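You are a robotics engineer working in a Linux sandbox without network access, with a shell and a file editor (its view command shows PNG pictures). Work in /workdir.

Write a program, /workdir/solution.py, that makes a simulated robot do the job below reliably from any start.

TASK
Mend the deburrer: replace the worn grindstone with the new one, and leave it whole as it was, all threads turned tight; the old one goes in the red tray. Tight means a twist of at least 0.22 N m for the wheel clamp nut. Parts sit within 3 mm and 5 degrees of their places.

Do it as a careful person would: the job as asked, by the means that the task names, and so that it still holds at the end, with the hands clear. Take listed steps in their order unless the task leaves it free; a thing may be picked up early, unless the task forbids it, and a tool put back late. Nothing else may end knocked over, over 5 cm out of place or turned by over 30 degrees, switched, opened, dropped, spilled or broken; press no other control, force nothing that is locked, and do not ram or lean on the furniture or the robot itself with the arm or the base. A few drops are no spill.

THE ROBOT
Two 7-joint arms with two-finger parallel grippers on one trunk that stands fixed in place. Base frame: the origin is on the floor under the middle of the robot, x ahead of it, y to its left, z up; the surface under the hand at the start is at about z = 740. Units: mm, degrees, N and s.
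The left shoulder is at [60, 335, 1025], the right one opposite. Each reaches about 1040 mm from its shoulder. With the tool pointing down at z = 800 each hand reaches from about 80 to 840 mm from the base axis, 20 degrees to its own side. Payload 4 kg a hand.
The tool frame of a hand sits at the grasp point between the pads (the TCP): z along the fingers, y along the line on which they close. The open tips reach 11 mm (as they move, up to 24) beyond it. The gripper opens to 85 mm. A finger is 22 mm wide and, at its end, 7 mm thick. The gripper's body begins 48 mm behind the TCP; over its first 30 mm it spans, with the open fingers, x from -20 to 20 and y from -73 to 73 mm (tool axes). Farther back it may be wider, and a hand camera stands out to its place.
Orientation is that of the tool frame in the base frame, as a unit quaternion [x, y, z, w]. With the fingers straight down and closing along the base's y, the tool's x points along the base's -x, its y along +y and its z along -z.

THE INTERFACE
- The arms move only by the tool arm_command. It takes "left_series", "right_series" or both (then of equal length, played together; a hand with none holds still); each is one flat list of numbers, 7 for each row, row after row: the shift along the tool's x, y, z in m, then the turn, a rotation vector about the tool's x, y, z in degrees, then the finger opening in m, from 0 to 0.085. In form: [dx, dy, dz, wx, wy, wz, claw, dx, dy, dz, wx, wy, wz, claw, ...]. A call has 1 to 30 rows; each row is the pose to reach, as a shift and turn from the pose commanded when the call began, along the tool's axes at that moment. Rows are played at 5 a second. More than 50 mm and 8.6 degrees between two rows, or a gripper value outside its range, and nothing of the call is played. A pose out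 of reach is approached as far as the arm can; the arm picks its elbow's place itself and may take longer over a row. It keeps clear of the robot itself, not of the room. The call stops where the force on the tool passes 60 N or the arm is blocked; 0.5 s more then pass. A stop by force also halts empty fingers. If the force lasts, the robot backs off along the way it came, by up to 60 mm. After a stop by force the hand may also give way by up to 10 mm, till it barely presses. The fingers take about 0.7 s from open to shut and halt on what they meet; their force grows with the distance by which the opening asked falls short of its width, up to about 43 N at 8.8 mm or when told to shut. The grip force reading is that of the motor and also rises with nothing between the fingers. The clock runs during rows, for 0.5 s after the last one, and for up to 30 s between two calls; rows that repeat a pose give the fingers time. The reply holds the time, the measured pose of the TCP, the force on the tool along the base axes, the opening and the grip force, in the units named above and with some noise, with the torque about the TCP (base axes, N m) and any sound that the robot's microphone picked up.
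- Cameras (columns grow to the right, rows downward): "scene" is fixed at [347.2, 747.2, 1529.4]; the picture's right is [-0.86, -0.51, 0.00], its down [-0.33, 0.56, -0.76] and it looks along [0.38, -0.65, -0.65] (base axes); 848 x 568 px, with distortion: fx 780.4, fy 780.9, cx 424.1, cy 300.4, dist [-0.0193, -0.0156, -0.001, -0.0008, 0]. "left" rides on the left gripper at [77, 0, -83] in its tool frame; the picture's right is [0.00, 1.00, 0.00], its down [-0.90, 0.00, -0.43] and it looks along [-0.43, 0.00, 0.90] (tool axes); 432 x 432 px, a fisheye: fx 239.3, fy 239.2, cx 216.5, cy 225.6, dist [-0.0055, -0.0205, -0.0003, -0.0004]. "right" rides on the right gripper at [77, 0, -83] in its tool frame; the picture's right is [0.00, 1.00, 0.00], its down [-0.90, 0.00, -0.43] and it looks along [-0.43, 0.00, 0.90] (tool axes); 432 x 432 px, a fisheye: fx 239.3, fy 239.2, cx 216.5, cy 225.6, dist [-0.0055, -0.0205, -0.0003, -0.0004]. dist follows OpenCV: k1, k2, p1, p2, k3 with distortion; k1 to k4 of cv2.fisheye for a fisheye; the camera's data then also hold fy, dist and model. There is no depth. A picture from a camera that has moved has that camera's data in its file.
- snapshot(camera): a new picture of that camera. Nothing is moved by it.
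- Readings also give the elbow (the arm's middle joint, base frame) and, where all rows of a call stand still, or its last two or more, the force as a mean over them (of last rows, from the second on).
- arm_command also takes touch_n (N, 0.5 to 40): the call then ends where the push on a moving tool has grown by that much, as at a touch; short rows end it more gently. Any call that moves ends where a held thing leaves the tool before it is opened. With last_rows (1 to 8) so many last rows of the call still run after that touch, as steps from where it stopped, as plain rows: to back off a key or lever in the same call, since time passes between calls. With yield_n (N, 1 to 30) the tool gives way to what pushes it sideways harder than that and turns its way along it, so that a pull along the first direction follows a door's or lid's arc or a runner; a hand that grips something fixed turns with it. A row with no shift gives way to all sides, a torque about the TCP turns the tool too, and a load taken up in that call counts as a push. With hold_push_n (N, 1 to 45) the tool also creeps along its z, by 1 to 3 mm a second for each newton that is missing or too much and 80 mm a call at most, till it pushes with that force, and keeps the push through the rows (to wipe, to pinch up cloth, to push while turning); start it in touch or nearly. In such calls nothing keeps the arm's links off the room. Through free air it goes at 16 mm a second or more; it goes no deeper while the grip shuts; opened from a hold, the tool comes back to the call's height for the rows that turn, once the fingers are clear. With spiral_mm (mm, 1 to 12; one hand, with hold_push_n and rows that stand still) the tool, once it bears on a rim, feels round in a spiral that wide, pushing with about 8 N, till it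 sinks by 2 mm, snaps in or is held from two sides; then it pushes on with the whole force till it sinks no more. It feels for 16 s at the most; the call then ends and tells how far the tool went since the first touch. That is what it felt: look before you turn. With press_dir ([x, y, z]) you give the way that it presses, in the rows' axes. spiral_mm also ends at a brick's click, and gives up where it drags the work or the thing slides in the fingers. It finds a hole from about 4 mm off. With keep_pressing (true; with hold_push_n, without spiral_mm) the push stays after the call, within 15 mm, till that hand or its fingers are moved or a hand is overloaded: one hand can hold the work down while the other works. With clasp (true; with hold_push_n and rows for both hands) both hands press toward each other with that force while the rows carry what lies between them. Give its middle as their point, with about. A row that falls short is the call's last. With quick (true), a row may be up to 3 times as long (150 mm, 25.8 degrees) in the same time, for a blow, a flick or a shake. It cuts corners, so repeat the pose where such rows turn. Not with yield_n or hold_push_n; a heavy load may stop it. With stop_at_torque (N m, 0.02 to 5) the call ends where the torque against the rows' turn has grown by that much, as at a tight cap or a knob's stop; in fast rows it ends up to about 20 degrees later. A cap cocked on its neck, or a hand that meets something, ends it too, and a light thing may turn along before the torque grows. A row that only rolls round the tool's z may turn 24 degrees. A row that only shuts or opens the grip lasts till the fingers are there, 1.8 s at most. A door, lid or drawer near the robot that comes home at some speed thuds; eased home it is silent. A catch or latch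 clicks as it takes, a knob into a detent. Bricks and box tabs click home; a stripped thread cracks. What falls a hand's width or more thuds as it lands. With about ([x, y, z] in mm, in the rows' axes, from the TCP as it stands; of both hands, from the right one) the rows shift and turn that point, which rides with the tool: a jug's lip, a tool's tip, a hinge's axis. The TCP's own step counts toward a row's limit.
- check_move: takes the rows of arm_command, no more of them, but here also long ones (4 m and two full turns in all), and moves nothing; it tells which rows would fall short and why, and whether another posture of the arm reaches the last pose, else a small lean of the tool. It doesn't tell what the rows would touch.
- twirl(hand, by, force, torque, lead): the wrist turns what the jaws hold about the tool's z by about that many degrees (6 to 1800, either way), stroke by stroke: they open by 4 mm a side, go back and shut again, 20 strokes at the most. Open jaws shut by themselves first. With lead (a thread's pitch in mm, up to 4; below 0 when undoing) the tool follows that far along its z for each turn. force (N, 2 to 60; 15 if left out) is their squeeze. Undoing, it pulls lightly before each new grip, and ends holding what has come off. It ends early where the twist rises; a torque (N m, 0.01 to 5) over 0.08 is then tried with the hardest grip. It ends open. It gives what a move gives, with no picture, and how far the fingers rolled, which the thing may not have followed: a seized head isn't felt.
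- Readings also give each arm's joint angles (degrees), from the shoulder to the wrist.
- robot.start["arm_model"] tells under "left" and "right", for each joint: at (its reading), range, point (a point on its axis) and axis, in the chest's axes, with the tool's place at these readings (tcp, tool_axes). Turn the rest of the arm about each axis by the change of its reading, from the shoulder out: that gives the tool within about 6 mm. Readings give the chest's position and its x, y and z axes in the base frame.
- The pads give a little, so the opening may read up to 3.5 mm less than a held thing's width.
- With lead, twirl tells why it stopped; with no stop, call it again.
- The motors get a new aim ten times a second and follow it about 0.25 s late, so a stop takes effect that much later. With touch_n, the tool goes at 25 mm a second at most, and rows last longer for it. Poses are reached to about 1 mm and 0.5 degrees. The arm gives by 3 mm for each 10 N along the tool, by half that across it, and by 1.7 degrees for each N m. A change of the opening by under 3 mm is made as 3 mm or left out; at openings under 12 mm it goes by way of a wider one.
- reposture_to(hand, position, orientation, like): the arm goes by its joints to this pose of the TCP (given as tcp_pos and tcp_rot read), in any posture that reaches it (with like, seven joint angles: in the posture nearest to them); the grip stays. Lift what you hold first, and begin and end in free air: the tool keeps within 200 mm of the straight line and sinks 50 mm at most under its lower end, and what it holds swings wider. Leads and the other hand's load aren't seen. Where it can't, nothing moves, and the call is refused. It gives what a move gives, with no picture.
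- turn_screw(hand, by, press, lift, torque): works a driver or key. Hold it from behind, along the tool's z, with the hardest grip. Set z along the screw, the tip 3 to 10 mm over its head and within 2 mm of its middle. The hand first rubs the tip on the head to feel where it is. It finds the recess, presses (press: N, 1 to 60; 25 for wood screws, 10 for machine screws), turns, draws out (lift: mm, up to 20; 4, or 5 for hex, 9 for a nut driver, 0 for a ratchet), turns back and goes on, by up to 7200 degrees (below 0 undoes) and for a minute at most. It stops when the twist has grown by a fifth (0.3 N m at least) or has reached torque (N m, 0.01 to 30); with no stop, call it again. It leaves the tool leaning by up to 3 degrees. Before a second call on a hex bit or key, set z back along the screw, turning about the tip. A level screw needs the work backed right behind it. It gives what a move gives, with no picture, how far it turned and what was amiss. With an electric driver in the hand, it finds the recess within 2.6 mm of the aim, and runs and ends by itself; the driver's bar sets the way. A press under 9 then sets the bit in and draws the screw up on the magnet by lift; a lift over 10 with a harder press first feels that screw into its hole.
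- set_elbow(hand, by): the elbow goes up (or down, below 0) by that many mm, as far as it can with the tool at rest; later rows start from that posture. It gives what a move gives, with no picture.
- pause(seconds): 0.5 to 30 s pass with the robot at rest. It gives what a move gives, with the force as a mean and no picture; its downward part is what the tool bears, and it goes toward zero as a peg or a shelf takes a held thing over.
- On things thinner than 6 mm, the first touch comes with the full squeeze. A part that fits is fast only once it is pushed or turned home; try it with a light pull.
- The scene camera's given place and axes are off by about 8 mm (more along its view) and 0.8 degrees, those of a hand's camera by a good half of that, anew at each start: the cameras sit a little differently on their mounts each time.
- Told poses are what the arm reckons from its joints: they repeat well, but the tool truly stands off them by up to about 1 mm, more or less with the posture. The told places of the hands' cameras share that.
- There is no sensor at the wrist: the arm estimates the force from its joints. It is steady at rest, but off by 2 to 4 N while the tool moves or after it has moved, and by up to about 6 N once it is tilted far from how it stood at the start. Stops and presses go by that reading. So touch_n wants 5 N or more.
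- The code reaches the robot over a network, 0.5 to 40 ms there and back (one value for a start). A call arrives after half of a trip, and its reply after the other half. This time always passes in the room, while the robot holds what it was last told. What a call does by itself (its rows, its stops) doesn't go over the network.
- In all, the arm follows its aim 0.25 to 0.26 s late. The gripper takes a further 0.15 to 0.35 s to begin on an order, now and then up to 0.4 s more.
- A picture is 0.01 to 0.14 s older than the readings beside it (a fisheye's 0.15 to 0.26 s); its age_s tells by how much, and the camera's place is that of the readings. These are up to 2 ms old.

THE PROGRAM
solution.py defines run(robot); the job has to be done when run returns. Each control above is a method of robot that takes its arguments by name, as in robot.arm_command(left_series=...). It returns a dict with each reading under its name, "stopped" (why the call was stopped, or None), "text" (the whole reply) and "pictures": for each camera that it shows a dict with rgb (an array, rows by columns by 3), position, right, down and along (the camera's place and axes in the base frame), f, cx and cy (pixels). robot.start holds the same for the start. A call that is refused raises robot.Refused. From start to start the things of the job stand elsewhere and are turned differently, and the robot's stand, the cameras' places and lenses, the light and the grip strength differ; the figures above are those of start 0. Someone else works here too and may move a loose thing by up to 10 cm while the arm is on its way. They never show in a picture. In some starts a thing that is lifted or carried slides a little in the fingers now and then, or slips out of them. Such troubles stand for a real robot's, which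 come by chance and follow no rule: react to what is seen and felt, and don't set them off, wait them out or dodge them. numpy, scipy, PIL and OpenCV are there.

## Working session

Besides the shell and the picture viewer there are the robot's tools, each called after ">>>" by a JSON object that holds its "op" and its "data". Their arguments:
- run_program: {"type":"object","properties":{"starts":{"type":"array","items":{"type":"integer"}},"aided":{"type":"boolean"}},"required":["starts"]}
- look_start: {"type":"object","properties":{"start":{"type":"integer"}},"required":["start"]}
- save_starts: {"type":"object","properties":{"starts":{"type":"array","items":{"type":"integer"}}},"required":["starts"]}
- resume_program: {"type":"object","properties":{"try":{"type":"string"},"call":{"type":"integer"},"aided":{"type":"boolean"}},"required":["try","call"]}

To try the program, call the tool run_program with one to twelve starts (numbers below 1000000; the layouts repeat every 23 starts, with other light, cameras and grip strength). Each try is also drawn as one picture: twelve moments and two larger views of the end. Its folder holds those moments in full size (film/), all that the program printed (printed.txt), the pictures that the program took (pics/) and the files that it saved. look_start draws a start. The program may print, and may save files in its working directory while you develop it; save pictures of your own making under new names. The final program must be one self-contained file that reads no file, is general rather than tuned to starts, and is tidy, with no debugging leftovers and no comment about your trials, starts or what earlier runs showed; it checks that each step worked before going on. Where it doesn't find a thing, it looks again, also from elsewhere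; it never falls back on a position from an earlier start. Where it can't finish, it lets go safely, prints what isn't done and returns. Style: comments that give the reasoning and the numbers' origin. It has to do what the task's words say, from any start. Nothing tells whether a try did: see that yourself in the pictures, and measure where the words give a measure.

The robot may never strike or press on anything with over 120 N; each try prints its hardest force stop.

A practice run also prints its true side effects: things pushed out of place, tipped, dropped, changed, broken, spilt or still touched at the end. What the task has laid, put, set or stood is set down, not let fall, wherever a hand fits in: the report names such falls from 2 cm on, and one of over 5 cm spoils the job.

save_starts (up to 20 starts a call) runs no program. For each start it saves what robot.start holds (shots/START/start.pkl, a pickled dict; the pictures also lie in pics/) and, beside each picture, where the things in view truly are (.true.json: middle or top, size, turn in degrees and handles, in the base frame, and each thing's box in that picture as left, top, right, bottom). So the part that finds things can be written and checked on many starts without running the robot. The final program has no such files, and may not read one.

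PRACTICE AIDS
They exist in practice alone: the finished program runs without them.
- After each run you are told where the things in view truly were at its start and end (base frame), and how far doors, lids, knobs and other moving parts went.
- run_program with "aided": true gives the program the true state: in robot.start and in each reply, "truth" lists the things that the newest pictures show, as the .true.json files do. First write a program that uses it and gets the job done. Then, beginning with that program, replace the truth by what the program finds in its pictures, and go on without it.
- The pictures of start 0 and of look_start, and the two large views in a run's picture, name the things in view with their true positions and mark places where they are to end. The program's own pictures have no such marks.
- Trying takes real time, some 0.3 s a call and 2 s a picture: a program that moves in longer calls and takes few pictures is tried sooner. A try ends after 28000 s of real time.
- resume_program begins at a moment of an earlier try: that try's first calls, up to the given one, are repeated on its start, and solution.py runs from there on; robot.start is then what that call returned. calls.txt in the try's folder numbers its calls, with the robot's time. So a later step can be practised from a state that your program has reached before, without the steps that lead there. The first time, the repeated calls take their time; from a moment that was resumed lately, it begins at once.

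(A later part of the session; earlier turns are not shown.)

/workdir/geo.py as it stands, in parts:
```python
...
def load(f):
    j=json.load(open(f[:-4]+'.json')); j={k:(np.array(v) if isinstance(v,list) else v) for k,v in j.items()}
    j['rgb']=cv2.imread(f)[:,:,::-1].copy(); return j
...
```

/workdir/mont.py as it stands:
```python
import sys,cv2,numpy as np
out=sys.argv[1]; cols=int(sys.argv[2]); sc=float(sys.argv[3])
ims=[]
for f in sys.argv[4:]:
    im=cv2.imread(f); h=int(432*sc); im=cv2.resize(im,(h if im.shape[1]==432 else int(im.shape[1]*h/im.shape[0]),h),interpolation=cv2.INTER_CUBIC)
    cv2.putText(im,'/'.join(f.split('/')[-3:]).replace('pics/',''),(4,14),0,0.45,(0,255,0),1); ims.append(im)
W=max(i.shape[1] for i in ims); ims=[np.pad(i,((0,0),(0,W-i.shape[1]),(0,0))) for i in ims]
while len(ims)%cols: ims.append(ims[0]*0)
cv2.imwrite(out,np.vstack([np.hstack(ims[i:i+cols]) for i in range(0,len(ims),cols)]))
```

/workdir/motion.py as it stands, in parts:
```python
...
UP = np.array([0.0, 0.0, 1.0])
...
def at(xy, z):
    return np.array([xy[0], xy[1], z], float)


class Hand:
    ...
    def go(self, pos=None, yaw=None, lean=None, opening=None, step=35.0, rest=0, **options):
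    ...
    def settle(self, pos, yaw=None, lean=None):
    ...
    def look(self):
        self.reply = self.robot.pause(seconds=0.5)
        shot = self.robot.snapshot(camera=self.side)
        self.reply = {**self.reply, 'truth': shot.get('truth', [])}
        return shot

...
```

```bash
cd /workdir; cat > lg.sh <<'E'
#!/bin/bash
# lg.sh run from to pattern-of-truth
awk -v a=$2 -v b=$3 '{ if ($1 ~ /^[0-9]+$/) n=$1; if (n>=a && n<=b) print }' runs/$1/log.txt | python3 -c "
import sys,re
pat=sys.argv[1]
for l in sys.stdin:
    h,_,t=l.rstrip().partition('|')
    h=re.sub(r\"'stops so far: \d+',? ?\",'',h).replace('[]','').replace(', ',',').replace('arm_c ','')
    h=re.sub(r'; the commanded pose.*','',h); h=re.sub(r' j7=\S+','',h).replace('the force on the tool changed by as much as was asked','touch')
    print(h[:${5:-260}],'|',' '.join(m.group(0).replace(', ',',') for m in re.finditer(r'[a-z][a-z ]+\[[^\]]*\]y-?\d+t\d+',t) if re.search(pat,m.group(0))))
" "$4"
E
chmod +x lg.sh; grep -h -o "\['[^]]*\]" runs/00[67]*/log.txt | sed -E "s/[0-9.-]+/#/g" | sort | uniq -c | sort -rn | cut -c1-330; ./lg.sh 006_start3 24 26 xx 600; echo; ./lg.sh 007_start24 84 108 clamp
```

```text
    210 ['stops so far: #']
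    137 ['stops so far: #, the hardest at # N']
     22 ['stops so far: #, the hardest at # N', 'stopped in row # (right hand): the force on the tool passed its limit at # N (the readings are from after the stop); the commanded pose is now the measured one']
     18 ['fingers rolled: #', 'strokes: #']
     10 ['stops so far: #', 'fingers rolled: #', 'strokes: #']
      5 ['the left tool went since the first touch: [#, #, #]
      5 ['stops so far: #', "stopped in row # (left hand): the force on the tool changed by as much as was asked; the commanded pose now lies on the row's line, as far along as the tool got"]
      3 ['the right upper arm leant on something, up to # N', 'stops so far: #', 'stopped in row # (right hand): the arm was blocked (upper arm on something outside); the commanded pose is now the measured one']
      3 ['stops so far: #, the hardest at # N', 'fingers rolled: #', 'strokes: #']
      3 ['stops so far: #, the hardest at # N', "stopped in row # (left hand): the force on the tool changed by as much as was asked; the commanded pose now lies on the row's line, as far along as the tool got"]
      3 ['fingers rolled: #', 'strokes: #', 'stopped: it has come off its thread and is still held']
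      2 ['the right upper arm leant on something, up to # N', 'stops so far: #', 'stopped in row # (right hand): the arm was blocked; the commanded pose is now the measured one']
      2 ['the right tool went since the first touch: [#, #, #]
      2 ['stops so far: #, the hardest at # N', "stopped in row # (right hand): the force on the tool changed by as much as was asked; the commanded pose now lies on the row's line, as far along as the tool got"]
      2 ['stops so far: #', "stopped in row # (right hand): the force on the tool changed by as much as was asked; the commanded pose now lies on the row's line, as far along as the tool got"]
      2 ['heard: thud', 'stopped in row # (right hand): the held thing left the tool; the commanded pose is now the measured one']
      2 ['fingers rolled: #', 'strokes: #', 'stopped: the twist at the wrist rose to the torque asked for']
      1 ['stops so far: #, the hardest at # N', 'stopped in row # (left hand): the force on the tool passed its limit at # N (the readings are from after the stop); the commanded pose is now the measured one']
      1 ['stops so far: #, the hardest at # N', 'stopped in row # (left hand): the arm was blocked (hand on something outside); the commanded pose is now the measured one']
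      1 ['stops so far: #, the hardest at # N', 'fingers rolled: #', 'strokes: #', 'stopped: the twist at the wrist rose to the torque asked for']
      1 ['stops so far: #, the hardest at # N', 'fingers rolled: #', 'strokes: #', 'stopped: the grip shut on nothing']
      1 ['stops so far: #', 'fingers rolled: #', 'strokes: #', 'stopped: the twist at the wrist rose to the torque asked for']
      1 ['stops so far: #', 'fingers rolled: #', 'strokes: #', 'stopped: the grip shut on nothing']
      1 ['stops so far: #', 'fingers rolled: #', 'strokes: #', 'stopped: it has come off its thread and is still held']
      1 ['fingers rolled: #', 'strokes: #', 'stopped: the grip shut on nothing']
      1 ['fingers rolled: #', 'strokes: #', 'stopped: it turns too hard, or the strokes slip, at about # N m']
24 30.7 r [641.9,52.3,920.2] [8.6,0.1,0.0] F[-1.8,-0.9,0.8] w85.3 g0.1    | 
25 34.5 r [478.7,-218.7,967.9] [-15.4,-0.3,0.0] F[1.1,-1.0,0.2] w85.3 g0.2  ['the right upper arm leant on something,up to 38 N','stopped in row 12 (right hand): the arm was blocked (upper arm on something outside) | 
26 37.2 l [600.8,84.1,1000.6] [0.1,0.2,0.2] F[-2.1,-0.3,-1.0] w85.3 g0.0    | 

84 snap left  | wheel clamp [655,10,854]y-90t0
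85 90.9 l [655.0,9.8,913.0] [-8.6,0.1,0.2] F[-1.5,-0.9,1.2] w85.2 g0.2    | wheel clamp [655,10,854]y-90t0
87 snap left  | wheel clamp [655,10,854]y-90t0
88 93.3 l [654.5,9.5,873.3] [-8.5,0.2,0.2] F[0.0,-0.3,2.1] w46.5 g0.1    | wheel clamp [655,10,854]y-90t0
89 94.2 l [654.4,9.4,873.4] [-8.6,0.2,0.2] F[0.1,-0.4,1.9] w46.5 g0.0    | wheel clamp [655,10,854]y-90t0
90 95.2 l [655.5,10.0,872.4] [-8.6,0.2,0.2] F[-0.1,-0.4,1.7] w46.5 g0.1    | wheel clamp [655,10,854]y-90t0
91 96.1 l [655.2,10.3,873.7] [-8.6,-0.2,-0.1] F[0.6,-0.3,2.3] w46.5 g0.0    | wheel clamp [655,10,854]y-90t0
93 snap left  | wheel clamp [655,10,854]y-90t0
94 159.2 twirl l [654.8,9.5,876.3] [171.1,-0.0,-0.1] F[-0.3,-0.3,1.0] w44.7 g0.1 {'by': -720,'force': 30,'torque': 1.0,'lead': -1.5} ['fingers rolled: -720.0','strokes: 5']  | wheel clamp [655,10,857]y-89t0
95 233.7 twirl l [655.7,9.0,879.2] [170.7,-0.1,-0.7] F[-0.5,-0.2,1.0] w44.7 g0.1 {'by': -720,'force': 30,'torque': 1.0,'lead': -1.5} ['fingers rolled: -720.0','strokes: 6']  | wheel clamp [655,10,860]y-87t0
96 310.2 twirl l [655.5,9.4,882.4] [170.7,-0.0,-0.5] F[-0.4,-0.6,0.5] w44.4 g0.1 {'by': -720,'force': 30,'torque': 1.0,'lead': -1.5} ['fingers rolled: -720.0','strokes: 6']  | wheel clamp [655,10,863]y-85t0
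97 373.1 twirl l [652.9,11.1,886.2] [-39.3,0.9,-0.1] F[1.1,-0.7,0.7] w44.4 g0.1 {'by': -720,'force': 30,'torque': 1.0,'lead': -1.5} ['fingers rolled: -690.0','strokes: 5']  | wheel clamp [655,10,863]y-82t0
98 448.3 twirl l [654.7,9.8,889.8] [-39.2,0.5,-0.2] F[-0.7,-1.3,1.7] w44.4 g0.1 {'by': -720,'force': 30,'torque': 1.0,'lead': -1.5} ['fingers rolled: -720.0','strokes: 5']  | wheel clamp [655,10,863]y-83t0
99 529.4 twirl l [655.1,9.4,897.3] [-145.6,-0.1,-0.8] F[-0.3,0.2,1.6] w0.0 g20.3 {'by': -720,'force': 30,'torque': 1.0,'lead': -1.5} ['fingers rolled: -655.0','strokes: 5','stopped: the grip shut on nothing']  | wheel clamp [655,10,863]y-83t0
100 530.2 l [655.8,9.0,904.6] [-145.6,0.0,-0.1] F[0.2,-1.0,0.3] w0.0 g20.1    | wheel clamp [655,10,863]y-83t0
102 snap left  | wheel clamp [655,10,863]y-83t0
>> carry wheel clamp nut [ -0.8   1.1 -41.9] 0 -83.0 0.0 True None | 
103 snap scene  | wheel clamp [655,10,863]y-83t0
>> LOST wheel clamp nut [655.  10. 863.] 0 | 
104 532.0 l [655.3,9.0,909.7] [-145.6,0.0,-0.1] F[0.4,-1.0,-0.2] w0.0 g20.2    | wheel clamp [655,10,863]y-83t0
105 533.4 l [655.8,10.0,932.2] [-145.7,0.2,0.2] F[-0.4,-1.6,0.7] w85.2 g0.1    | wheel clamp [655,10,863]y-83t0
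107 snap left  | wheel clamp [655,10,863]y-83t0
108 535.2 l [655.7,9.9,922.4] [-145.7,0.1,0.1] F[-0.7,-1.1,1.9] w85.2 g0.1    | wheel clamp [655,10,863]y-83t0
```

```bash
cd /workdir; ./lg.sh 007_start24 112 120 clamp;  ./lg.sh 007_start24 150 158 clamp;  ./lg.sh 007_start24 246 258 clamp; echo; ./lg.sh 007_start29 88 99 clamp;  ./lg.sh 007_start29 108 116 clamp; ./lg.sh 007_start29 143 158 clamp
```

```text
112 538.6 l [655.2,9.7,882.2] [-145.6,0.1,0.0] F[-1.0,-1.2,2.0] w50.4 g0.0    | wheel clamp [655,10,863]y-83t0
114 snap left  | wheel clamp [655,10,863]y-83t0
115 541.6 l [655.3,9.6,882.1] [-145.6,0.1,0.0] F[-0.7,-1.8,1.8] w30.0 g27.7    | wheel clamp [655,10,863]y-83t0
116 542.4 l [655.8,9.7,908.8] [-145.6,0.2,0.3] F[0.6,-0.7,0.1] w30.0 g27.8    | wheel clamp [656,10,889]y-83t1
118 snap left  | wheel clamp [655,10,886]y-83t1
>> carry wheel clamp nut [ -0.6   0.  -18.9] 1 -83.0 30.0 False None | 
119 snap scene  | wheel clamp [655,10,886]y-83t1
>> LOST wheel clamp nut [655.  10. 886.] 1 | 
120 544.3 l [655.6,9.9,905.9] [-145.6,0.1,0.0] F[0.1,-0.8,-0.1] w30.0 g27.9    | wheel clamp [655,10,886]y-83t1
150 snap left  | wheel clamp [655,10,863]y-80t0
151 570.3 l [655.1,9.6,882.2] [-145.3,0.3,-0.0] F[1.4,-2.7,2.4] w29.7 g28.2    | wheel clamp [655,10,863]y-80t0
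152 571.0 l [656.3,10.2,911.4] [-145.3,0.5,0.8] F[-0.2,-0.1,7.3] w29.7 g28.0    | wheel clamp [656,10,892]y-80t2
154 snap left  | wheel clamp [654,11,886]y-80t1
>> carry wheel clamp nut [ -0.6   0.5 -18.7] 1 -80.0 29.7 False None | 
155 snap scene  | wheel clamp [654,11,886]y-80t1
>> LOST wheel clamp nut [654.  11. 886.] 1 | 
156 572.9 l [654.7,10.5,904.3] [-145.3,-0.0,-0.6] F[-0.3,-0.4,-0.1] w29.7 g28.2    | wheel clamp [654,11,885]y-80t0
157 574.6 l [653.8,10.4,955.2] [-145.4,0.2,0.1] F[0.0,0.5,0.4] w85.2 g0.0    | wheel clamp [612,60,820]y72t0
246 snap left  | wheel clamp [603,74,820]y70t0
247 667.3 l [603.0,73.6,843.1] [6.4,-0.3,-0.5] F[-0.7,0.7,8.0] w50.4 g0.5    | wheel clamp [603,74,820]y70t0
248 668.2 l [603.6,71.7,842.7] [6.2,-0.4,-0.5] F[-1.6,-1.0,14.4] w51.6 g2.6    | wheel clamp [603,74,820]y70t0
250 snap left  | wheel clamp [603,74,820]y70t0
251 670.7 l [604.8,71.6,843.1] [6.3,-0.5,0.4] F[-1.3,-2.4,14.5] w29.7 g27.4    | wheel clamp [605,72,820]y73t0
253 snap left  | wheel clamp [605,72,820]y73t0
254 672.7 l [605.9,72.7,838.2] [6.3,-0.7,0.6] F[0.4,0.7,1.6] w29.7 g27.4  ['stops so far: 3,the hardest at 60 N','stopped in row 2 (left hand): the force on the tool passed its limit at 60 N (the readings are from after the stop) | wheel clamp [605,73,820]y74t1
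256 snap left  | wheel clamp [606,73,820]y74t1
>> carry wheel clamp nut [ -0.3   0.7 -18.2] 1 74.0 29.7 False None | 
257 snap scene  | wheel clamp [606,73,820]y74t1
>> LOST wheel clamp nut [606.  73. 820.] 1 | 
258 675.0 l [606.0,72.3,909.4] [6.2,-0.9,0.3] F[0.1,0.4,-1.2] w29.7 g27.8  ['stops so far: 3,the hardest at 60 N']  | wheel clamp [605,73,891]y74t0

88 94.1 l [554.6,10.1,873.0] [-13.1,0.0,0.0] F[0.7,1.0,0.4] w46.4 g0.1    | wheel clamp [555,10,854]y-90t0
90 snap left  | wheel clamp [555,10,854]y-90t0
91 156.5 twirl l [555.4,9.7,877.0] [166.6,-0.2,-0.1] F[0.0,1.3,-1.1] w44.3 g0.0 {'by': -720,'force': 30,'torque': 1.0,'lead': -1.5} ['fingers rolled: -720.0','strokes: 5']  | wheel clamp [555,10,857]y-89t0
92 232.0 twirl l [555.4,9.7,880.9] [166.8,-0.8,-0.2] F[-0.3,-0.9,0.3] w44.3 g0.1 {'by': -720,'force': 30,'torque': 1.0,'lead': -1.5} ['fingers rolled: -720.0','strokes: 6']  | wheel clamp [555,10,860]y-89t0
93 306.8 twirl l [555.7,9.7,886.3] [166.5,-0.7,-0.7] F[2.3,1.4,0.1] w44.3 g0.0 {'by': -720,'force': 30,'torque': 1.0,'lead': -1.5} ['fingers rolled: -720.0','strokes: 6']  | wheel clamp [555,10,863]y-88t0
94 340.4 twirl l [555.9,9.3,886.8] [-167.0,-0.4,-0.8] F[2.3,0.3,1.3] w44.3 g0.1 {'by': -720,'force': 30,'torque': 1.0,'lead': -1.5} ['fingers rolled: -167.0','strokes: 4','stopped: it turns too hard,or the strokes slip,at about 0.49 N m']  | wheel clamp [555,10,863]y73t0
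95 341.7 l [556.6,9.7,905.1] [-167.0,-0.4,0.1] F[1.1,0.9,0.9] w0.0 g21.0    | wheel clamp [555,10,863]y73t0
97 snap left  | wheel clamp [555,10,863]y73t0
>> carry wheel clamp nut [ -1.5   0.3 -41.9] 0 73.0 0.0 True None | 
98 snap scene  | wheel clamp [555,10,863]y73t0
>> LOST wheel clamp nut [555.  10. 863.] 0 | 
99 343.6 l [556.4,9.8,910.0] [-167.0,-0.4,0.1] F[0.7,1.5,0.9] w0.0 g21.0    | wheel clamp [555,10,863]y73t0
108 350.9 l [555.3,9.7,882.0] [-167.0,0.1,-0.1] F[0.0,-0.4,0.4] w50.4 g0.1    | wheel clamp [555,10,863]y73t0
110 snap left  | wheel clamp [555,10,863]y73t0
111 353.9 l [555.3,9.8,882.1] [-167.0,0.1,0.0] F[0.3,-0.3,0.6] w30.0 g28.1    | wheel clamp [555,10,863]y73t0
112 354.7 l [556.5,9.3,910.6] [-167.0,0.5,0.4] F[1.0,1.1,2.3] w30.0 g28.5    | wheel clamp [557,10,887]y73t1
114 snap left  | wheel clamp [556,11,881]y73t1
>> carry wheel clamp nut [  0.4   1.  -23.5] 1 73.0 30.0 False None | 
115 snap scene  | wheel clamp [556,11,881]y73t1
>> LOST wheel clamp nut [556.  11. 881.] 1 | 
116 356.6 l [556.0,10.0,904.1] [-167.0,-0.1,-0.5] F[-0.3,1.5,-1.1] w30.0 g29.0    | wheel clamp [556,11,880]y73t1
143 378.3 l [602.6,33.1,845.1] [-167.1,0.0,-0.2] F[0.6,1.0,0.8] w50.4 g0.0    | wheel clamp [603,34,827]y128t101
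144 379.3 l [603.4,34.0,846.9] [-167.3,0.2,0.3] F[1.0,-0.5,-1.0] w50.4 g0.0    | wheel clamp [603,34,827]y128t101
146 snap left  | wheel clamp [603,34,827]y128t101
147 382.1 l [603.5,34.0,846.7] [-167.3,0.1,0.2] F[0.8,-0.2,-0.5] w34.9 g28.7    | wheel clamp [602,35,826]y123t100
148 383.2 l [603.0,34.4,905.3] [-167.3,0.2,0.3] F[1.5,1.2,0.4] w34.9 g29.0    | wheel clamp [601,36,885]y123t100
150 snap left  | wheel clamp [601,36,885]y123t100
>> carry wheel clamp nut [ -1.9   1.8 -20.1] 100 123.0 34.9 True None | 
151 387.2 l [324.8,120.3,904.7] [-167.1,-0.0,0.2] F[0.0,1.6,-0.4] w34.9 g28.5    | wheel clamp [323,121,884]y123t100
153 snap left  | wheel clamp [323,121,884]y123t100
>> carry wheel clamp nut [ -2.2   0.7 -20.6] 100 123.0 34.9 True None | 
154 389.8 l [324.9,119.6,780.1] [-167.1,-0.0,0.2] F[-0.4,0.5,-0.8] w34.9 g28.5    | wheel clamp [323,121,760]y123t100
156 snap left  | wheel clamp [323,121,760]y123t100
>> carry wheel clamp nut [ -1.9   1.4 -20. ] 100 123.0 34.9 True None | 
157 392.0 l [324.8,120.0,776.5] [-167.1,-0.0,0.1] F[0.5,0.2,1.4] w34.9 g29.0 {'touch_n': 8} ["stopped in row 3 (left hand): touch | wheel clamp [323,121,756]y123t100
>> high [324.8 120.  776.5] 769 | 
158 409.1 l [326.0,118.7,776.4] [-167.1,-0.0,0.2] F[1.1,2.6,5.0] w34.9 g29.3 {'hold_push_n': 10,'spiral_mm': 4} ['the left tool went since the first touch: [1.1,-1.0,0.0]']  | wheel clamp [324,120,756]y123t100
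>> now [326.  118.7 776.4] | 
```

```bash
cd /workdir; ./lg.sh 007_start36 58 74 hood;  ./lg.sh 007_start36 150 172 'worn|tray'; grep -h "leant" runs/00[67]*/log.txt | cut -c1-130; grep -H "leant" runs/00[67]*/log.txt | cut -c1-22
```

```text
58 67.5 r [605.3,-90.0,902.1] [-0.3,0.2,0.2] F[-0.6,0.5,0.5] w45.2 g0.0    | wheel hood[605,-90,853]y-90t0
60 snap right  | wheel hood[605,-90,853]y-90t0
61 70.5 r [605.2,-89.9,902.1] [-0.2,0.2,0.2] F[-0.8,0.5,0.9] w24.0 g31.2    | wheel hood[605,-90,853]y-90t0
63 snap right  | wheel hood[605,-90,854]y-90t0
64 72.6 r [604.8,-90.5,963.0] [-0.2,0.2,0.1] F[-0.2,0.3,-1.9] w24.0 g30.9    | wheel hood[605,-91,915]y-90t0
66 snap right  | wheel hood[605,-90,915]y-90t0
>> carry wheel hood [ -0.3   0.4 -48.1] 0 -90.0 24.0 True None | 
67 76.1 r [431.6,-262.5,962.8] [-0.2,-0.2,0.2] F[-0.7,-0.3,-1.0] w0.0 g23.3  ['heard: thud','stopped in row 11 (right hand): the held thing left the tool | wheel hood[449,-232,785]y-84t0
69 snap right  | wheel hood[446,-230,783]y-83t0
>> carry wheel hood [  14.5   32.9 -179.9] 0 -83.0 0.0 False None | 
70 snap scene  | wheel hood[446,-230,783]y-83t0
>> LOST wheel hood [ 446. -230.  783.] 0 | 
71 78.0 r [431.5,-262.9,962.8] [-0.2,0.0,0.2] F[0.3,-0.2,0.1] w0.0 g23.1    | wheel hood[446,-230,783]y-83t0
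72 78.9 r [445.8,-230.7,942.2] [0.1,0.1,-0.1] F[0.9,-1.2,0.4] w63.6 g0.1    | wheel hood[446,-230,783]y-83t0
74 snap right  | wheel hood[446,-230,783]y-83t0
150 376.7 r [604.9,-90.5,850.6] [-0.2,-0.2,0.3] F[0.6,0.3,-0.1] w76.3 g0.0    | worn grindst[605,-90,834]y-90t0 red tray[600,-330,755]y-90t0
152 snap right  | worn grindst[605,-90,834]y-90t0 red tray[600,-330,755]y-90t0
153 379.7 r [604.8,-90.4,850.6] [-0.2,-0.2,0.3] F[0.5,0.2,-0.1] w55.9 g30.6    | worn grindst[605,-90,834]y-90t0 red tray[600,-330,755]y-90t0
155 snap right  | worn grindst[605,-90,834]y-90t0 red tray[600,-330,755]y-90t0
156 381.7 r [604.5,-90.6,899.8] [-0.2,-0.2,0.3] F[0.6,-0.1,-1.1] w55.9 g30.7    | worn grindst[605,-91,883]y-90t0 red tray[600,-330,755]y-90t0
158 snap right  | worn grindst[605,-91,883]y-90t0 red tray[600,-330,755]y-90t0
>> carry worn grindstone [  0.2  -0.4 -16.9] 0 -90.0 55.9 True None | 
159 384.7 r [601.0,-253.5,900.0] [-0.1,-0.3,0.3] F[0.1,-0.2,-0.1] w8.3 g1.8  ['heard: thud','stopped in row 7 (right hand): the held thing left the tool | worn grindst[599,-223,750]y-91t0 red tray[600,-330,755]y-90t0
161 snap right  | worn grindst[599,-223,750]y-91t0 red tray[600,-330,755]y-90t0
>> carry worn grindstone [  -2.    30.4 -149.7] 0 -91.0 0.0 False None | 
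162 snap scene  | worn grindst[599,-223,750]y-91t0 red tray[600,-330,755]y-90t0
>> LOST worn grindstone [ 599. -223.  750.] 0 | 
163 386.5 r [600.6,-253.6,909.6] [-0.1,-0.2,0.3] F[0.0,0.0,-1.0] w0.0 g24.8    | worn grindst[599,-223,750]y-91t0 red tray[600,-330,755]y-90t0
164 387.4 r [599.3,-223.5,889.8] [-0.2,0.1,-0.0] F[0.7,0.0,0.2] w70.4 g0.1    | worn grindst[599,-223,750]y-91t0 red tray[600,-330,755]y-90t0
166 snap right  | worn grindst[599,-223,750]y-91t0 red tray[600,-330,755]y-90t0
167 389.6 r [599.3,-221.3,813.0] [0.1,-0.1,0.9] F[-2.7,0.4,12.7] w86.9 g2.4    | worn grindst[599,-223,750]y-91t0 red tray[600,-330,755]y-90t0
169 snap right  | worn grindst[599,-223,750]y-91t0 red tray[600,-330,755]y-90t0
170 391.8 r [601.4,-205.9,809.3] [1.2,-0.5,3.2] F[-1.2,-2.2,2.8] w78.9 g0.9  ['stops so far: 1,the hardest at 60 N','stopped in row 4 (right hand): the force on the tool passed its limit at 60 N (the readings are from after the stop) | worn grindst[599,-223,750]y-91t0 red tray[600,-330,755]y-90t0
171 393.2 r [604.4,-207.4,807.9] [2.2,-2.9,5.1] F[-0.9,-6.0,5.2] w83.1 g0.2  ['stops so far: 2,the hardest at 66 N','stopped in row 3 (right hand): the force on the tool passed its limit at 66 N (the readings are from after the stop) | worn grindst[599,-223,750]y-91t0 red tray[600,-330,755]y-90t0
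25 34.5 arm_c r [478.7, -218.7, 967.9] [-15.4, -0.3, 0.0] F[1.1, -1.0, 0.2] w85.3 g0.2 j7=135.6  ['the right upper arm leant on so
25 32.2 arm_c r [449.6, -290.6, 977.4] [-20.1, 0.0, 0.0] F[0.9, 1.3, -1.4] w85.2 g0.1 j7=133.7  ['the right upper arm leant on som
205 623.7 arm_c r [501.1, -319.9, 953.1] [-15.7, -0.1, 0.0] F[0.7, 0.7, 0.6] w85.2 g0.0 j7=142.1  ['the right upper arm leant on s
25 31.1 arm_c r [451.8, -262.1, 974.3] [-19.1, 0.1, -0.0] F[0.4, -0.5, -0.9] w85.2 g0.1 j7=144.0  ['the right upper arm leant on s
147 357.9 arm_c r [530.5, -265.0, 941.0] [-13.0, -8.3, 0.3] F[-0.3, -2.0, -0.2] w85.2 g0.1 j7=142.6  ['the right upper arm leant o
runs/006_start3/log.tx
runs/007_start24/log.t
runs/007_start24/log.t
runs/007_start26/log.t
runs/007_start26/log.t
```

```bash
cd /workdir
python3 - <<'E'
import pickle,numpy as np
for r in ['006_start1','006_start3','007_start24','007_start26','007_start29','007_start32','007_start25','007_start36']:
    st,log=pickle.load(open(f'runs/{r}/log.pkl','rb'))
    e=np.array([x[3]['right_elbow'] for x in log if 'right_elbow' in x[3]]); l=np.array([x[3]['left_elbow'] for x in log if 'left_elbow' in x[3]])
    print(r,'right elbow min y',e[e[:,1].argmin()],'left max y',l[l[:,1].argmax()])
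    for i,x in enumerate(log):
        if 'upper arm' in (x[3].get('stopped') or '') or 'blocked;' in (x[3].get('stopped') or ''):
            prev=[y for y in log[:i] if 'right_elbow' in y[3]][-1][3]
            print('   ',x[0],'from',prev['right_tcp_pos'],prev['right_elbow'],prev['right_joint angles'],'to',x[3]['right_tcp_pos'],x[3]['right_elbow'],x[3]['right_joint angles'])
E
python3 mont.py pics/m.png 3 1.0 runs/006_start3/pics/000_right.png runs/006_start1/pics/000_right.png shots/2/pics/000_right.png shots/7/pics/000_scene.png runs/006_start3/film/05*.png shots/6/pics/000_right.png
```

```text
006_start1 right elbow min y [  95.9 -370.2 1441.9] left max y [ 101.1  513.  1402. ]
006_start3 right elbow min y [ 229.9 -363.  1407.9] left max y [  98.9  349.1 1443.1]
    25 from [641.9, 52.3, 920.2] [401.2, -144.1, 1188.0] [29.5, 67.7, -29.7, 17.3, 27.5, 97.2, 150.6] to [478.7, -218.7, 967.9] [229.9, -363.0, 1407.9] [-8.8, 24.8, -33.9, 94.6, 15.1, 64.9, 135.6]
007_start24 right elbow min y [ 237.1 -434.2 1392.1] left max y [  96.   376.2 1442. ]
    25 from [654.3, 10.3, 919.5] [418.8, -197.0, 1200.0] [21.4, 66.1, -46.7, 26.7, 41.9, 94.5, 144.8] to [449.6, -290.6, 977.4] [194.2, -423.9, 1412.9] [-32.2, 23.5, -52.3, 100.5, 20.2, 66.1, 133.7]
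    205 from [649.7, -229.8, 900.3] [390.0, -394.1, 1278.0] [-9.8, 53.6, -45.8, 63.0, 36.4, 76.6, 148.7] to [501.1, -319.9, 953.1] [238.0, -432.9, 1391.9] [-28.2, 29.8, -44.4, 94.3, 22.6, 65.1, 142.1]
007_start26 right elbow min y [ 236.  -361.1 1406. ] left max y [ 344.   390.9 1330.1]
    25 from [642.8, 52.3, 919.7] [396.1, -139.9, 1191.1] [30.3, 67.0, -21.6, 17.6, 19.9, 96.5, 151.8] to [451.8, -262.1, 974.3] [186.1, -350.8, 1425.8] [-6.7, 17.9, -21.3, 100.4, 7.1, 63.1, 144.0]
    147 from [649.8, -180.5, 899.8] [330.9, -323.3, 1347.0] [2.6, 40.4, -23.5, 81.6, 26.6, 48.5, 145.1] to [530.5, -265.0, 941.0] [236.0, -361.1, 1406.0] [-8.0, 25.5, -25.1, 97.7, 17.9, 52.7, 142.6]
007_start29 right elbow min y [ 315.1 -381.  1356.1] left max y [ 240.   411.1 1395.8]
007_start32 right elbow min y [ 205.  -448.  1402.1] left max y [  98.  365. 1442.]
007_start25 right elbow min y [ 308.9 -494.1 1322. ] left max y [  99.1  348.9 1442.9]
007_start36 right elbow min y [ 244.1 -469.1 1377. ] left max y [ 100.9  358.9 1442.9]
```

View /workdir/pics/m.png

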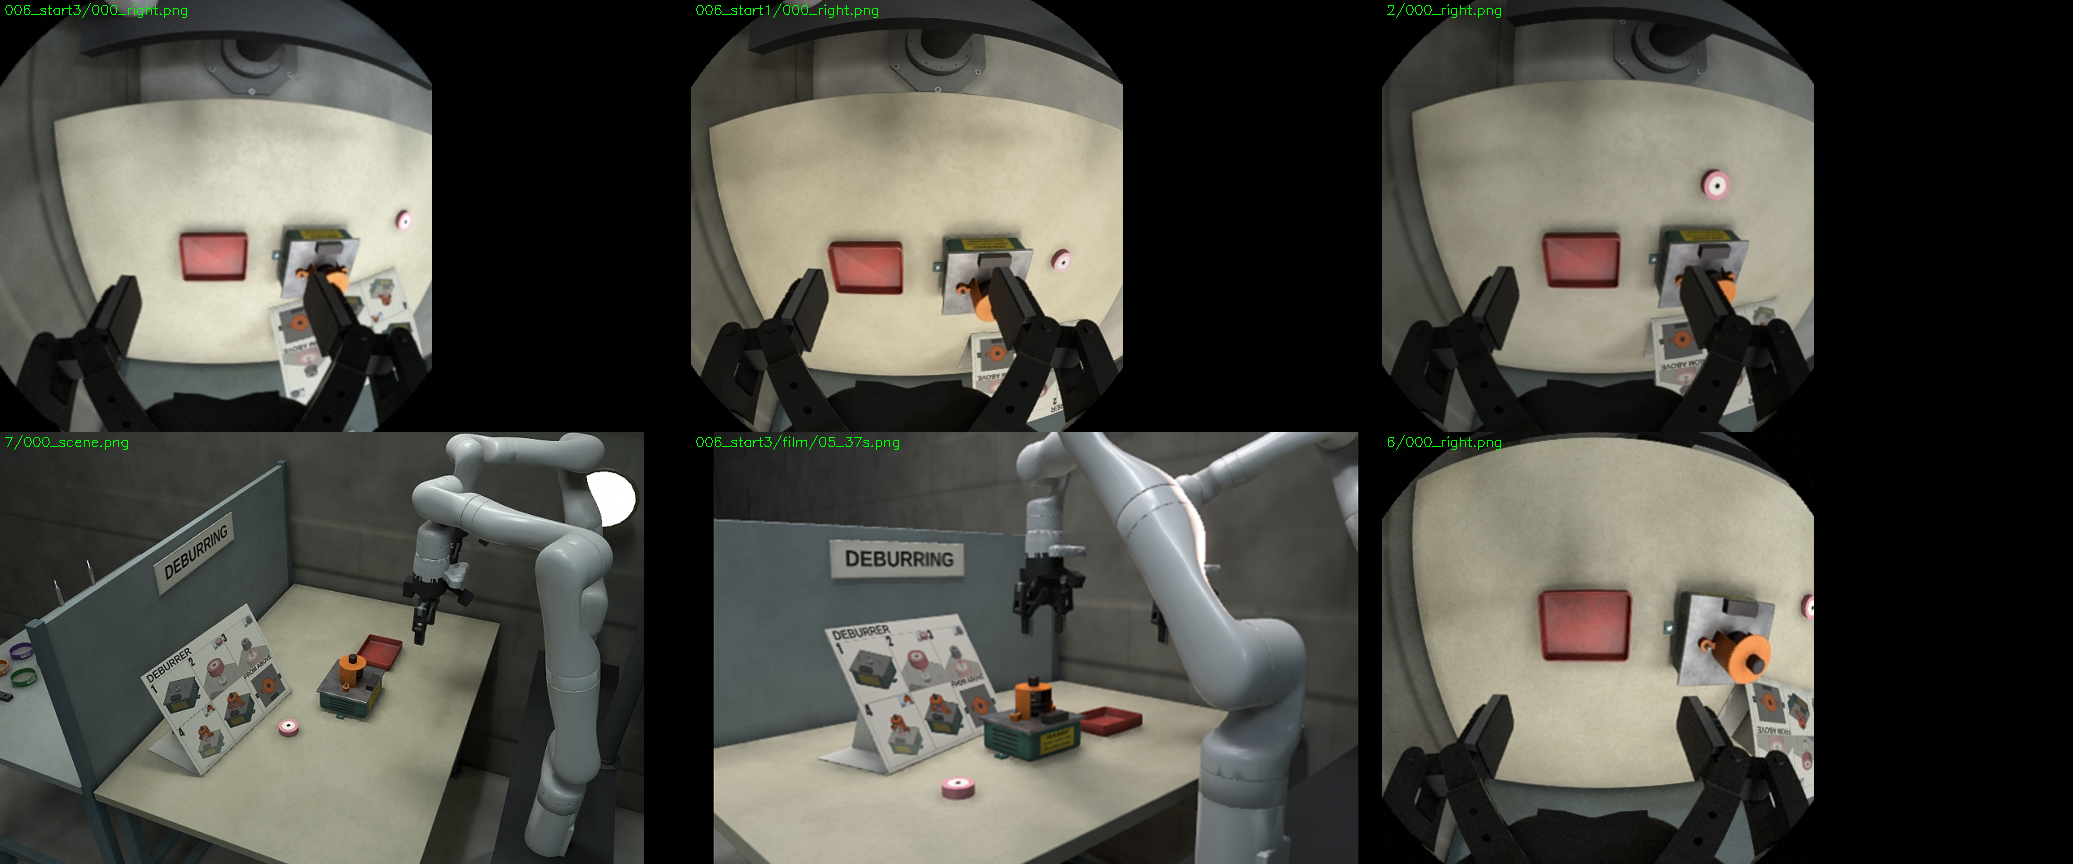

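```bash
cd /workdir; cat > t1.py <<'E'

def run(robot):
    L, R = Hand(robot, 'left'), Hand(robot, 'right')
    L.go(np.array([520, 150, 1150]), 0, 0)
    L.go(np.array([520, 150, 1150]), 60, 0)
    L.go(np.array([520, 80, 1200]), 60, -60); L.look()
    L.go(np.array([560, 0, 1250]), 50, -70); L.look()
    L.go(np.array([560, 0, 1250]), 70, -70); L.look()
    robot.snapshot(camera='scene')
E
cat motion.py t1.py dev_tail.py > solution.py;  python3 -c "
import cv2
im=cv2.imread('shots/7/pics/000_scene.png')
cv2.imwrite('pics/z1.png',cv2.resize(im[0:300,548:848],None,fx=2,fy=2,interpolation=cv2.INTER_CUBIC))"
```

```text
(no output)
```

>>> {"op": "run_program", "data": {"starts": [3], "aided": true}}

```text
start 3: the program ran to its end; ended at 12 s after 12 calls; force stops 0; side effects: none; picture: runs/008_start3/film.png
truly, at the start (base frame, mm): grindstone middle [561.0, 334.0, 750.0], turned -130.0 degrees; wheel hood middle [655.0, 60.0, 853.0], turned -90.0 degrees; wheel clamp nut middle [655.0, 60.0, 854.0], turned -90.0 degrees; worn grindstone middle [655.0, 60.0, 834.0], turned -90.0 degrees; red tray top [650.0, -180.0, 744.0], turned -90.0 degrees; red tray middle [650.0, -180.0, 755.0], turned -90.0 degrees
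truly, at the end (base frame, mm): grindstone middle [561.0, 334.0, 750.0], turned -130.0 degrees; wheel hood middle [655.0, 60.0, 853.0], turned -90.0 degrees; wheel clamp nut middle [655.0, 60.0, 854.0], turned -90.0 degrees; worn grindstone middle [655.0, 60.0, 834.0], turned -90.0 degrees; red tray top [650.0, -180.0, 744.0], turned -90.0 degrees; red tray middle [650.0, -180.0, 755.0], turned -90.0 degrees
```

```bash
cd /workdir; ./lg.sh 008_start3 0 100 xx; python3 mont.py pics/m.png 4 1.15 $(ls runs/008_start3/pics/*left.png | tail -3) pics/z1.png
```

```text
1 1.5 l [519.3,150.1,1150.6] [-0.1,0.2,0.1] F[-1.4,0.4,0.0] w85.3 g0.0    | 
2 3.7 l [519.5,150.1,1149.8] [60.3,0.0,0.0] F[-0.2,-0.8,-1.4] w85.3 g0.0    | 
3 5.8 l [519.4,79.3,1200.8] [59.8,59.8,-0.1] F[2.8,0.2,2.2] w85.3 g0.1    | 
5 snap left  | 
6 8.4 l [541.2,39.1,1225.9] [54.7,65.3,-0.4] F[2.4,1.1,-0.4] w85.3 g0.1  ['left hand out of reach,approached as far as the arm can: row 2 (row 2: joint 6 at its end (1 is at the shoulder); short by 16.0 mm and 2.0 degrees)']  | 
8 snap left  | 
9 10.8 l [558.9,-0.1,1249.5] [70.3,69.7,0.4] F[1.4,0.9,1.6] w85.3 g0.1    | 
11 snap left  | 
12 snap scene  | 
```

View /workdir/pics/m.png

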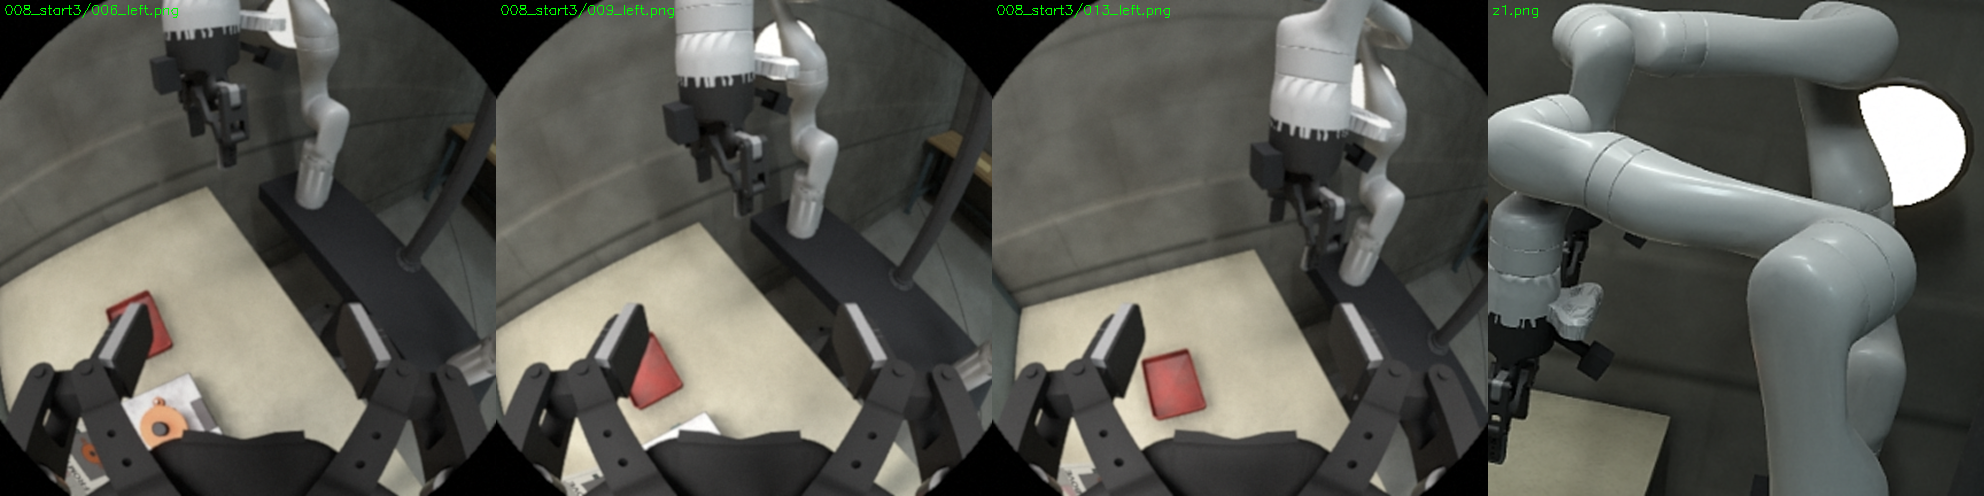

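```bash
cd /workdir; cat > t2.py <<'E'

def run(robot):
    L = Hand(robot, 'left')
    L.opening = 44
    L.settle(np.array([655., 10, 882]), L.yaw, 0)
    L.go(opening=0, rest=3); L.look()
    for k in range(12):
        L.go(L.pos + UP * 1.0, rest=3)
    L.look()
    L.go(at(L.pos, 882), step=3, touch_n=8); L.look()
    L.go(yaw=L.yaw + 40); L.look()
    for k in range(12):
        L.go(L.pos + UP * 1.0, rest=3)
    L.look()
    L.go(at(L.pos, 882), step=3, touch_n=8); L.look()
    L.go(yaw=L.yaw - 90); L.look()
    for k in range(5):
        L.go(L.pos + UP * 1.0, rest=3)
    L.go(yaw=L.yaw + 60); L.look()
    L.go(yaw=L.yaw + 60); L.look()
    for k in range(5):
        L.go(L.pos + UP * 1.0, rest=3)
E
cat motion.py t2.py dev_tail.py > solution.py; python3 - <<'E'
from geo import *
import pickle
def ray(j,u,v):
    if j['model']=='fisheye':
        x=np.array([(u-j['cx'])/j['f'],(v-j['cy'])/j['fy']]); r=np.hypot(*x); th=r
        for _ in range(10): th=r/(1+j['dist'][0]*th**2+j['dist'][1]*th**4)
        d=np.r_[x/r*np.sin(th),np.cos(th)]
    else: d=np.array([(u-j['cx'])/j['f'],(v-j['cy'])/j['fy'],1])
    d=d@np.array([j['right'],j['down'],j['along']]); return j['position'],d/np.linalg.norm(d)
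rs=[]
o,d=ray(load('shots/7/pics/000_scene.png'),548+(1905-1488)*600/497/2,145*600/497/2); rs.append((o+[0,50,0],d))
for f,u,v in [('006',298,18),('009',783-496,45),('013',1372-992,85)]:
    rs.append(ray(load(f'runs/008_start3/pics/{f}_left.png'),u/1.15,v/1.15))
A=sum(np.eye(3)-np.outer(d,d) for o,d in rs); b=sum((np.eye(3)-np.outer(d,d))@o for o,d in rs); p=np.linalg.solve(A,b); print('lamp (layout 3)',p,[np.linalg.norm(np.cross(p-o,d)).round() for o,d in rs])
for s in range(20):
    q=pickle.load(open(f'shots/{s}/start.pkl','rb')); m=[t for c in('scene','left','right') for t in json.load(open(f'shots/{s}/pics/000_{c}.true.json'))['things'] if 'hood' in t['name']][0]['centre']
    print(s,m[:2],q['right_elbow'],q['right_joint angles'][2],end=' | ')
E
```

```text
lamp (layout 3) [  73.66998201 -458.34014896 1270.50780973] [np.float64(3.0), np.float64(12.0), np.float64(7.0), np.float64(14.0)]
0 [655.0, 10.0] [209.1, -339.9, 1417.9] -40.8 | 1 [655.0, 10.0] [194.0, -339.9, 1424.0] -39.1 | 2 [655.0, -90.0] [190.0, -462.8, 1402.0] -73.4 | 3 [655.0, 60.0] [165.0, -340.0, 1431.8] -34.9 | 4 [655.0, 10.0] [229.0, -379.2, 1407.0] -44.0 | 5 [655.0, -40.0] [164.0, -418.1, 1422.9] -75.8 | 6 [555.0, 10.0] [236.9, -376.9, 1403.9] -44.4 | 7 [655.0, 10.0] [181.1, -326.0, 1428.1] -31.3 | 8 [655.0, -40.0] [226.1, -482.9, 1380.1] -80.1 | 9 [655.0, -40.0] [206.9, -435.8, 1405.0] -62.8 | 10 [655.0, 10.0] [197.1, -323.0, 1422.9] -32.2 | 11 [655.0, 60.0] [198.0, -304.0, 1421.0] -24.8 | 12 [555.0, -90.0] [198.9, -450.1, 1404.1] -68.6 | 13 [605.0, -90.0] [193.0, -501.1, 1385.8] -82.9 | 14 [555.0, 10.0] [127.1, -369.2, 1438.0] -52.4 | 15 [655.0, 60.0] [176.9, -347.0, 1428.9] -40.2 | 16 [555.0, -40.0] [208.9, -488.1, 1385.1] -79.2 | 17 [605.0, -40.0] [119.8, -374.0, 1439.0] -57.0 | 18 [555.0, 10.0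] [174.1, -343.0, 1429.9] -38.7 | 19 [605.0, -40.0] [187.1, -381.9, 1423.2] -57.6 | 
```

>>> {"op": "resume_program", "data": {"try": "007_start24", "call": 96, "aided": true}}

```text
start 24: the program ran to its end; ended at 383 s after 62 calls; force stops 0; side effects: edge nut is still touched; picture: runs/009_start24/film.png
truly, at the start (base frame, mm): grindstone middle [652.0, 229.0, 750.0], turned -43.0 degrees; wheel hood middle [655.0, 10.0, 853.0], turned -90.0 degrees; wheel clamp nut middle [655.0, 10.0, 854.0], turned -90.0 degrees; worn grindstone middle [655.0, 10.0, 834.0], turned -90.0 degrees; red tray top [650.0, -230.0, 744.0], turned -90.0 degrees; red tray middle [650.0, -230.0, 755.0], turned -90.0 degrees
truly, at the end (base frame, mm): grindstone middle [652.0, 229.0, 750.0], turned -43.0 degrees; wheel hood middle [441.0, -50.0, 783.0], turned -90.0 degrees; wheel clamp nut middle [655.0, 11.0, 872.0], turned -50.0 degrees; worn grindstone middle [655.0, 10.0, 834.0], turned -90.0 degrees; red tray top [650.0, -230.0, 744.0], turned -90.0 degrees; red tray middle [650.0, -230.0, 755.0], turned -90.0 degrees; deburrer leaflet middle [1000.0, 231.0, 873.0], turned -93.0 degrees
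```

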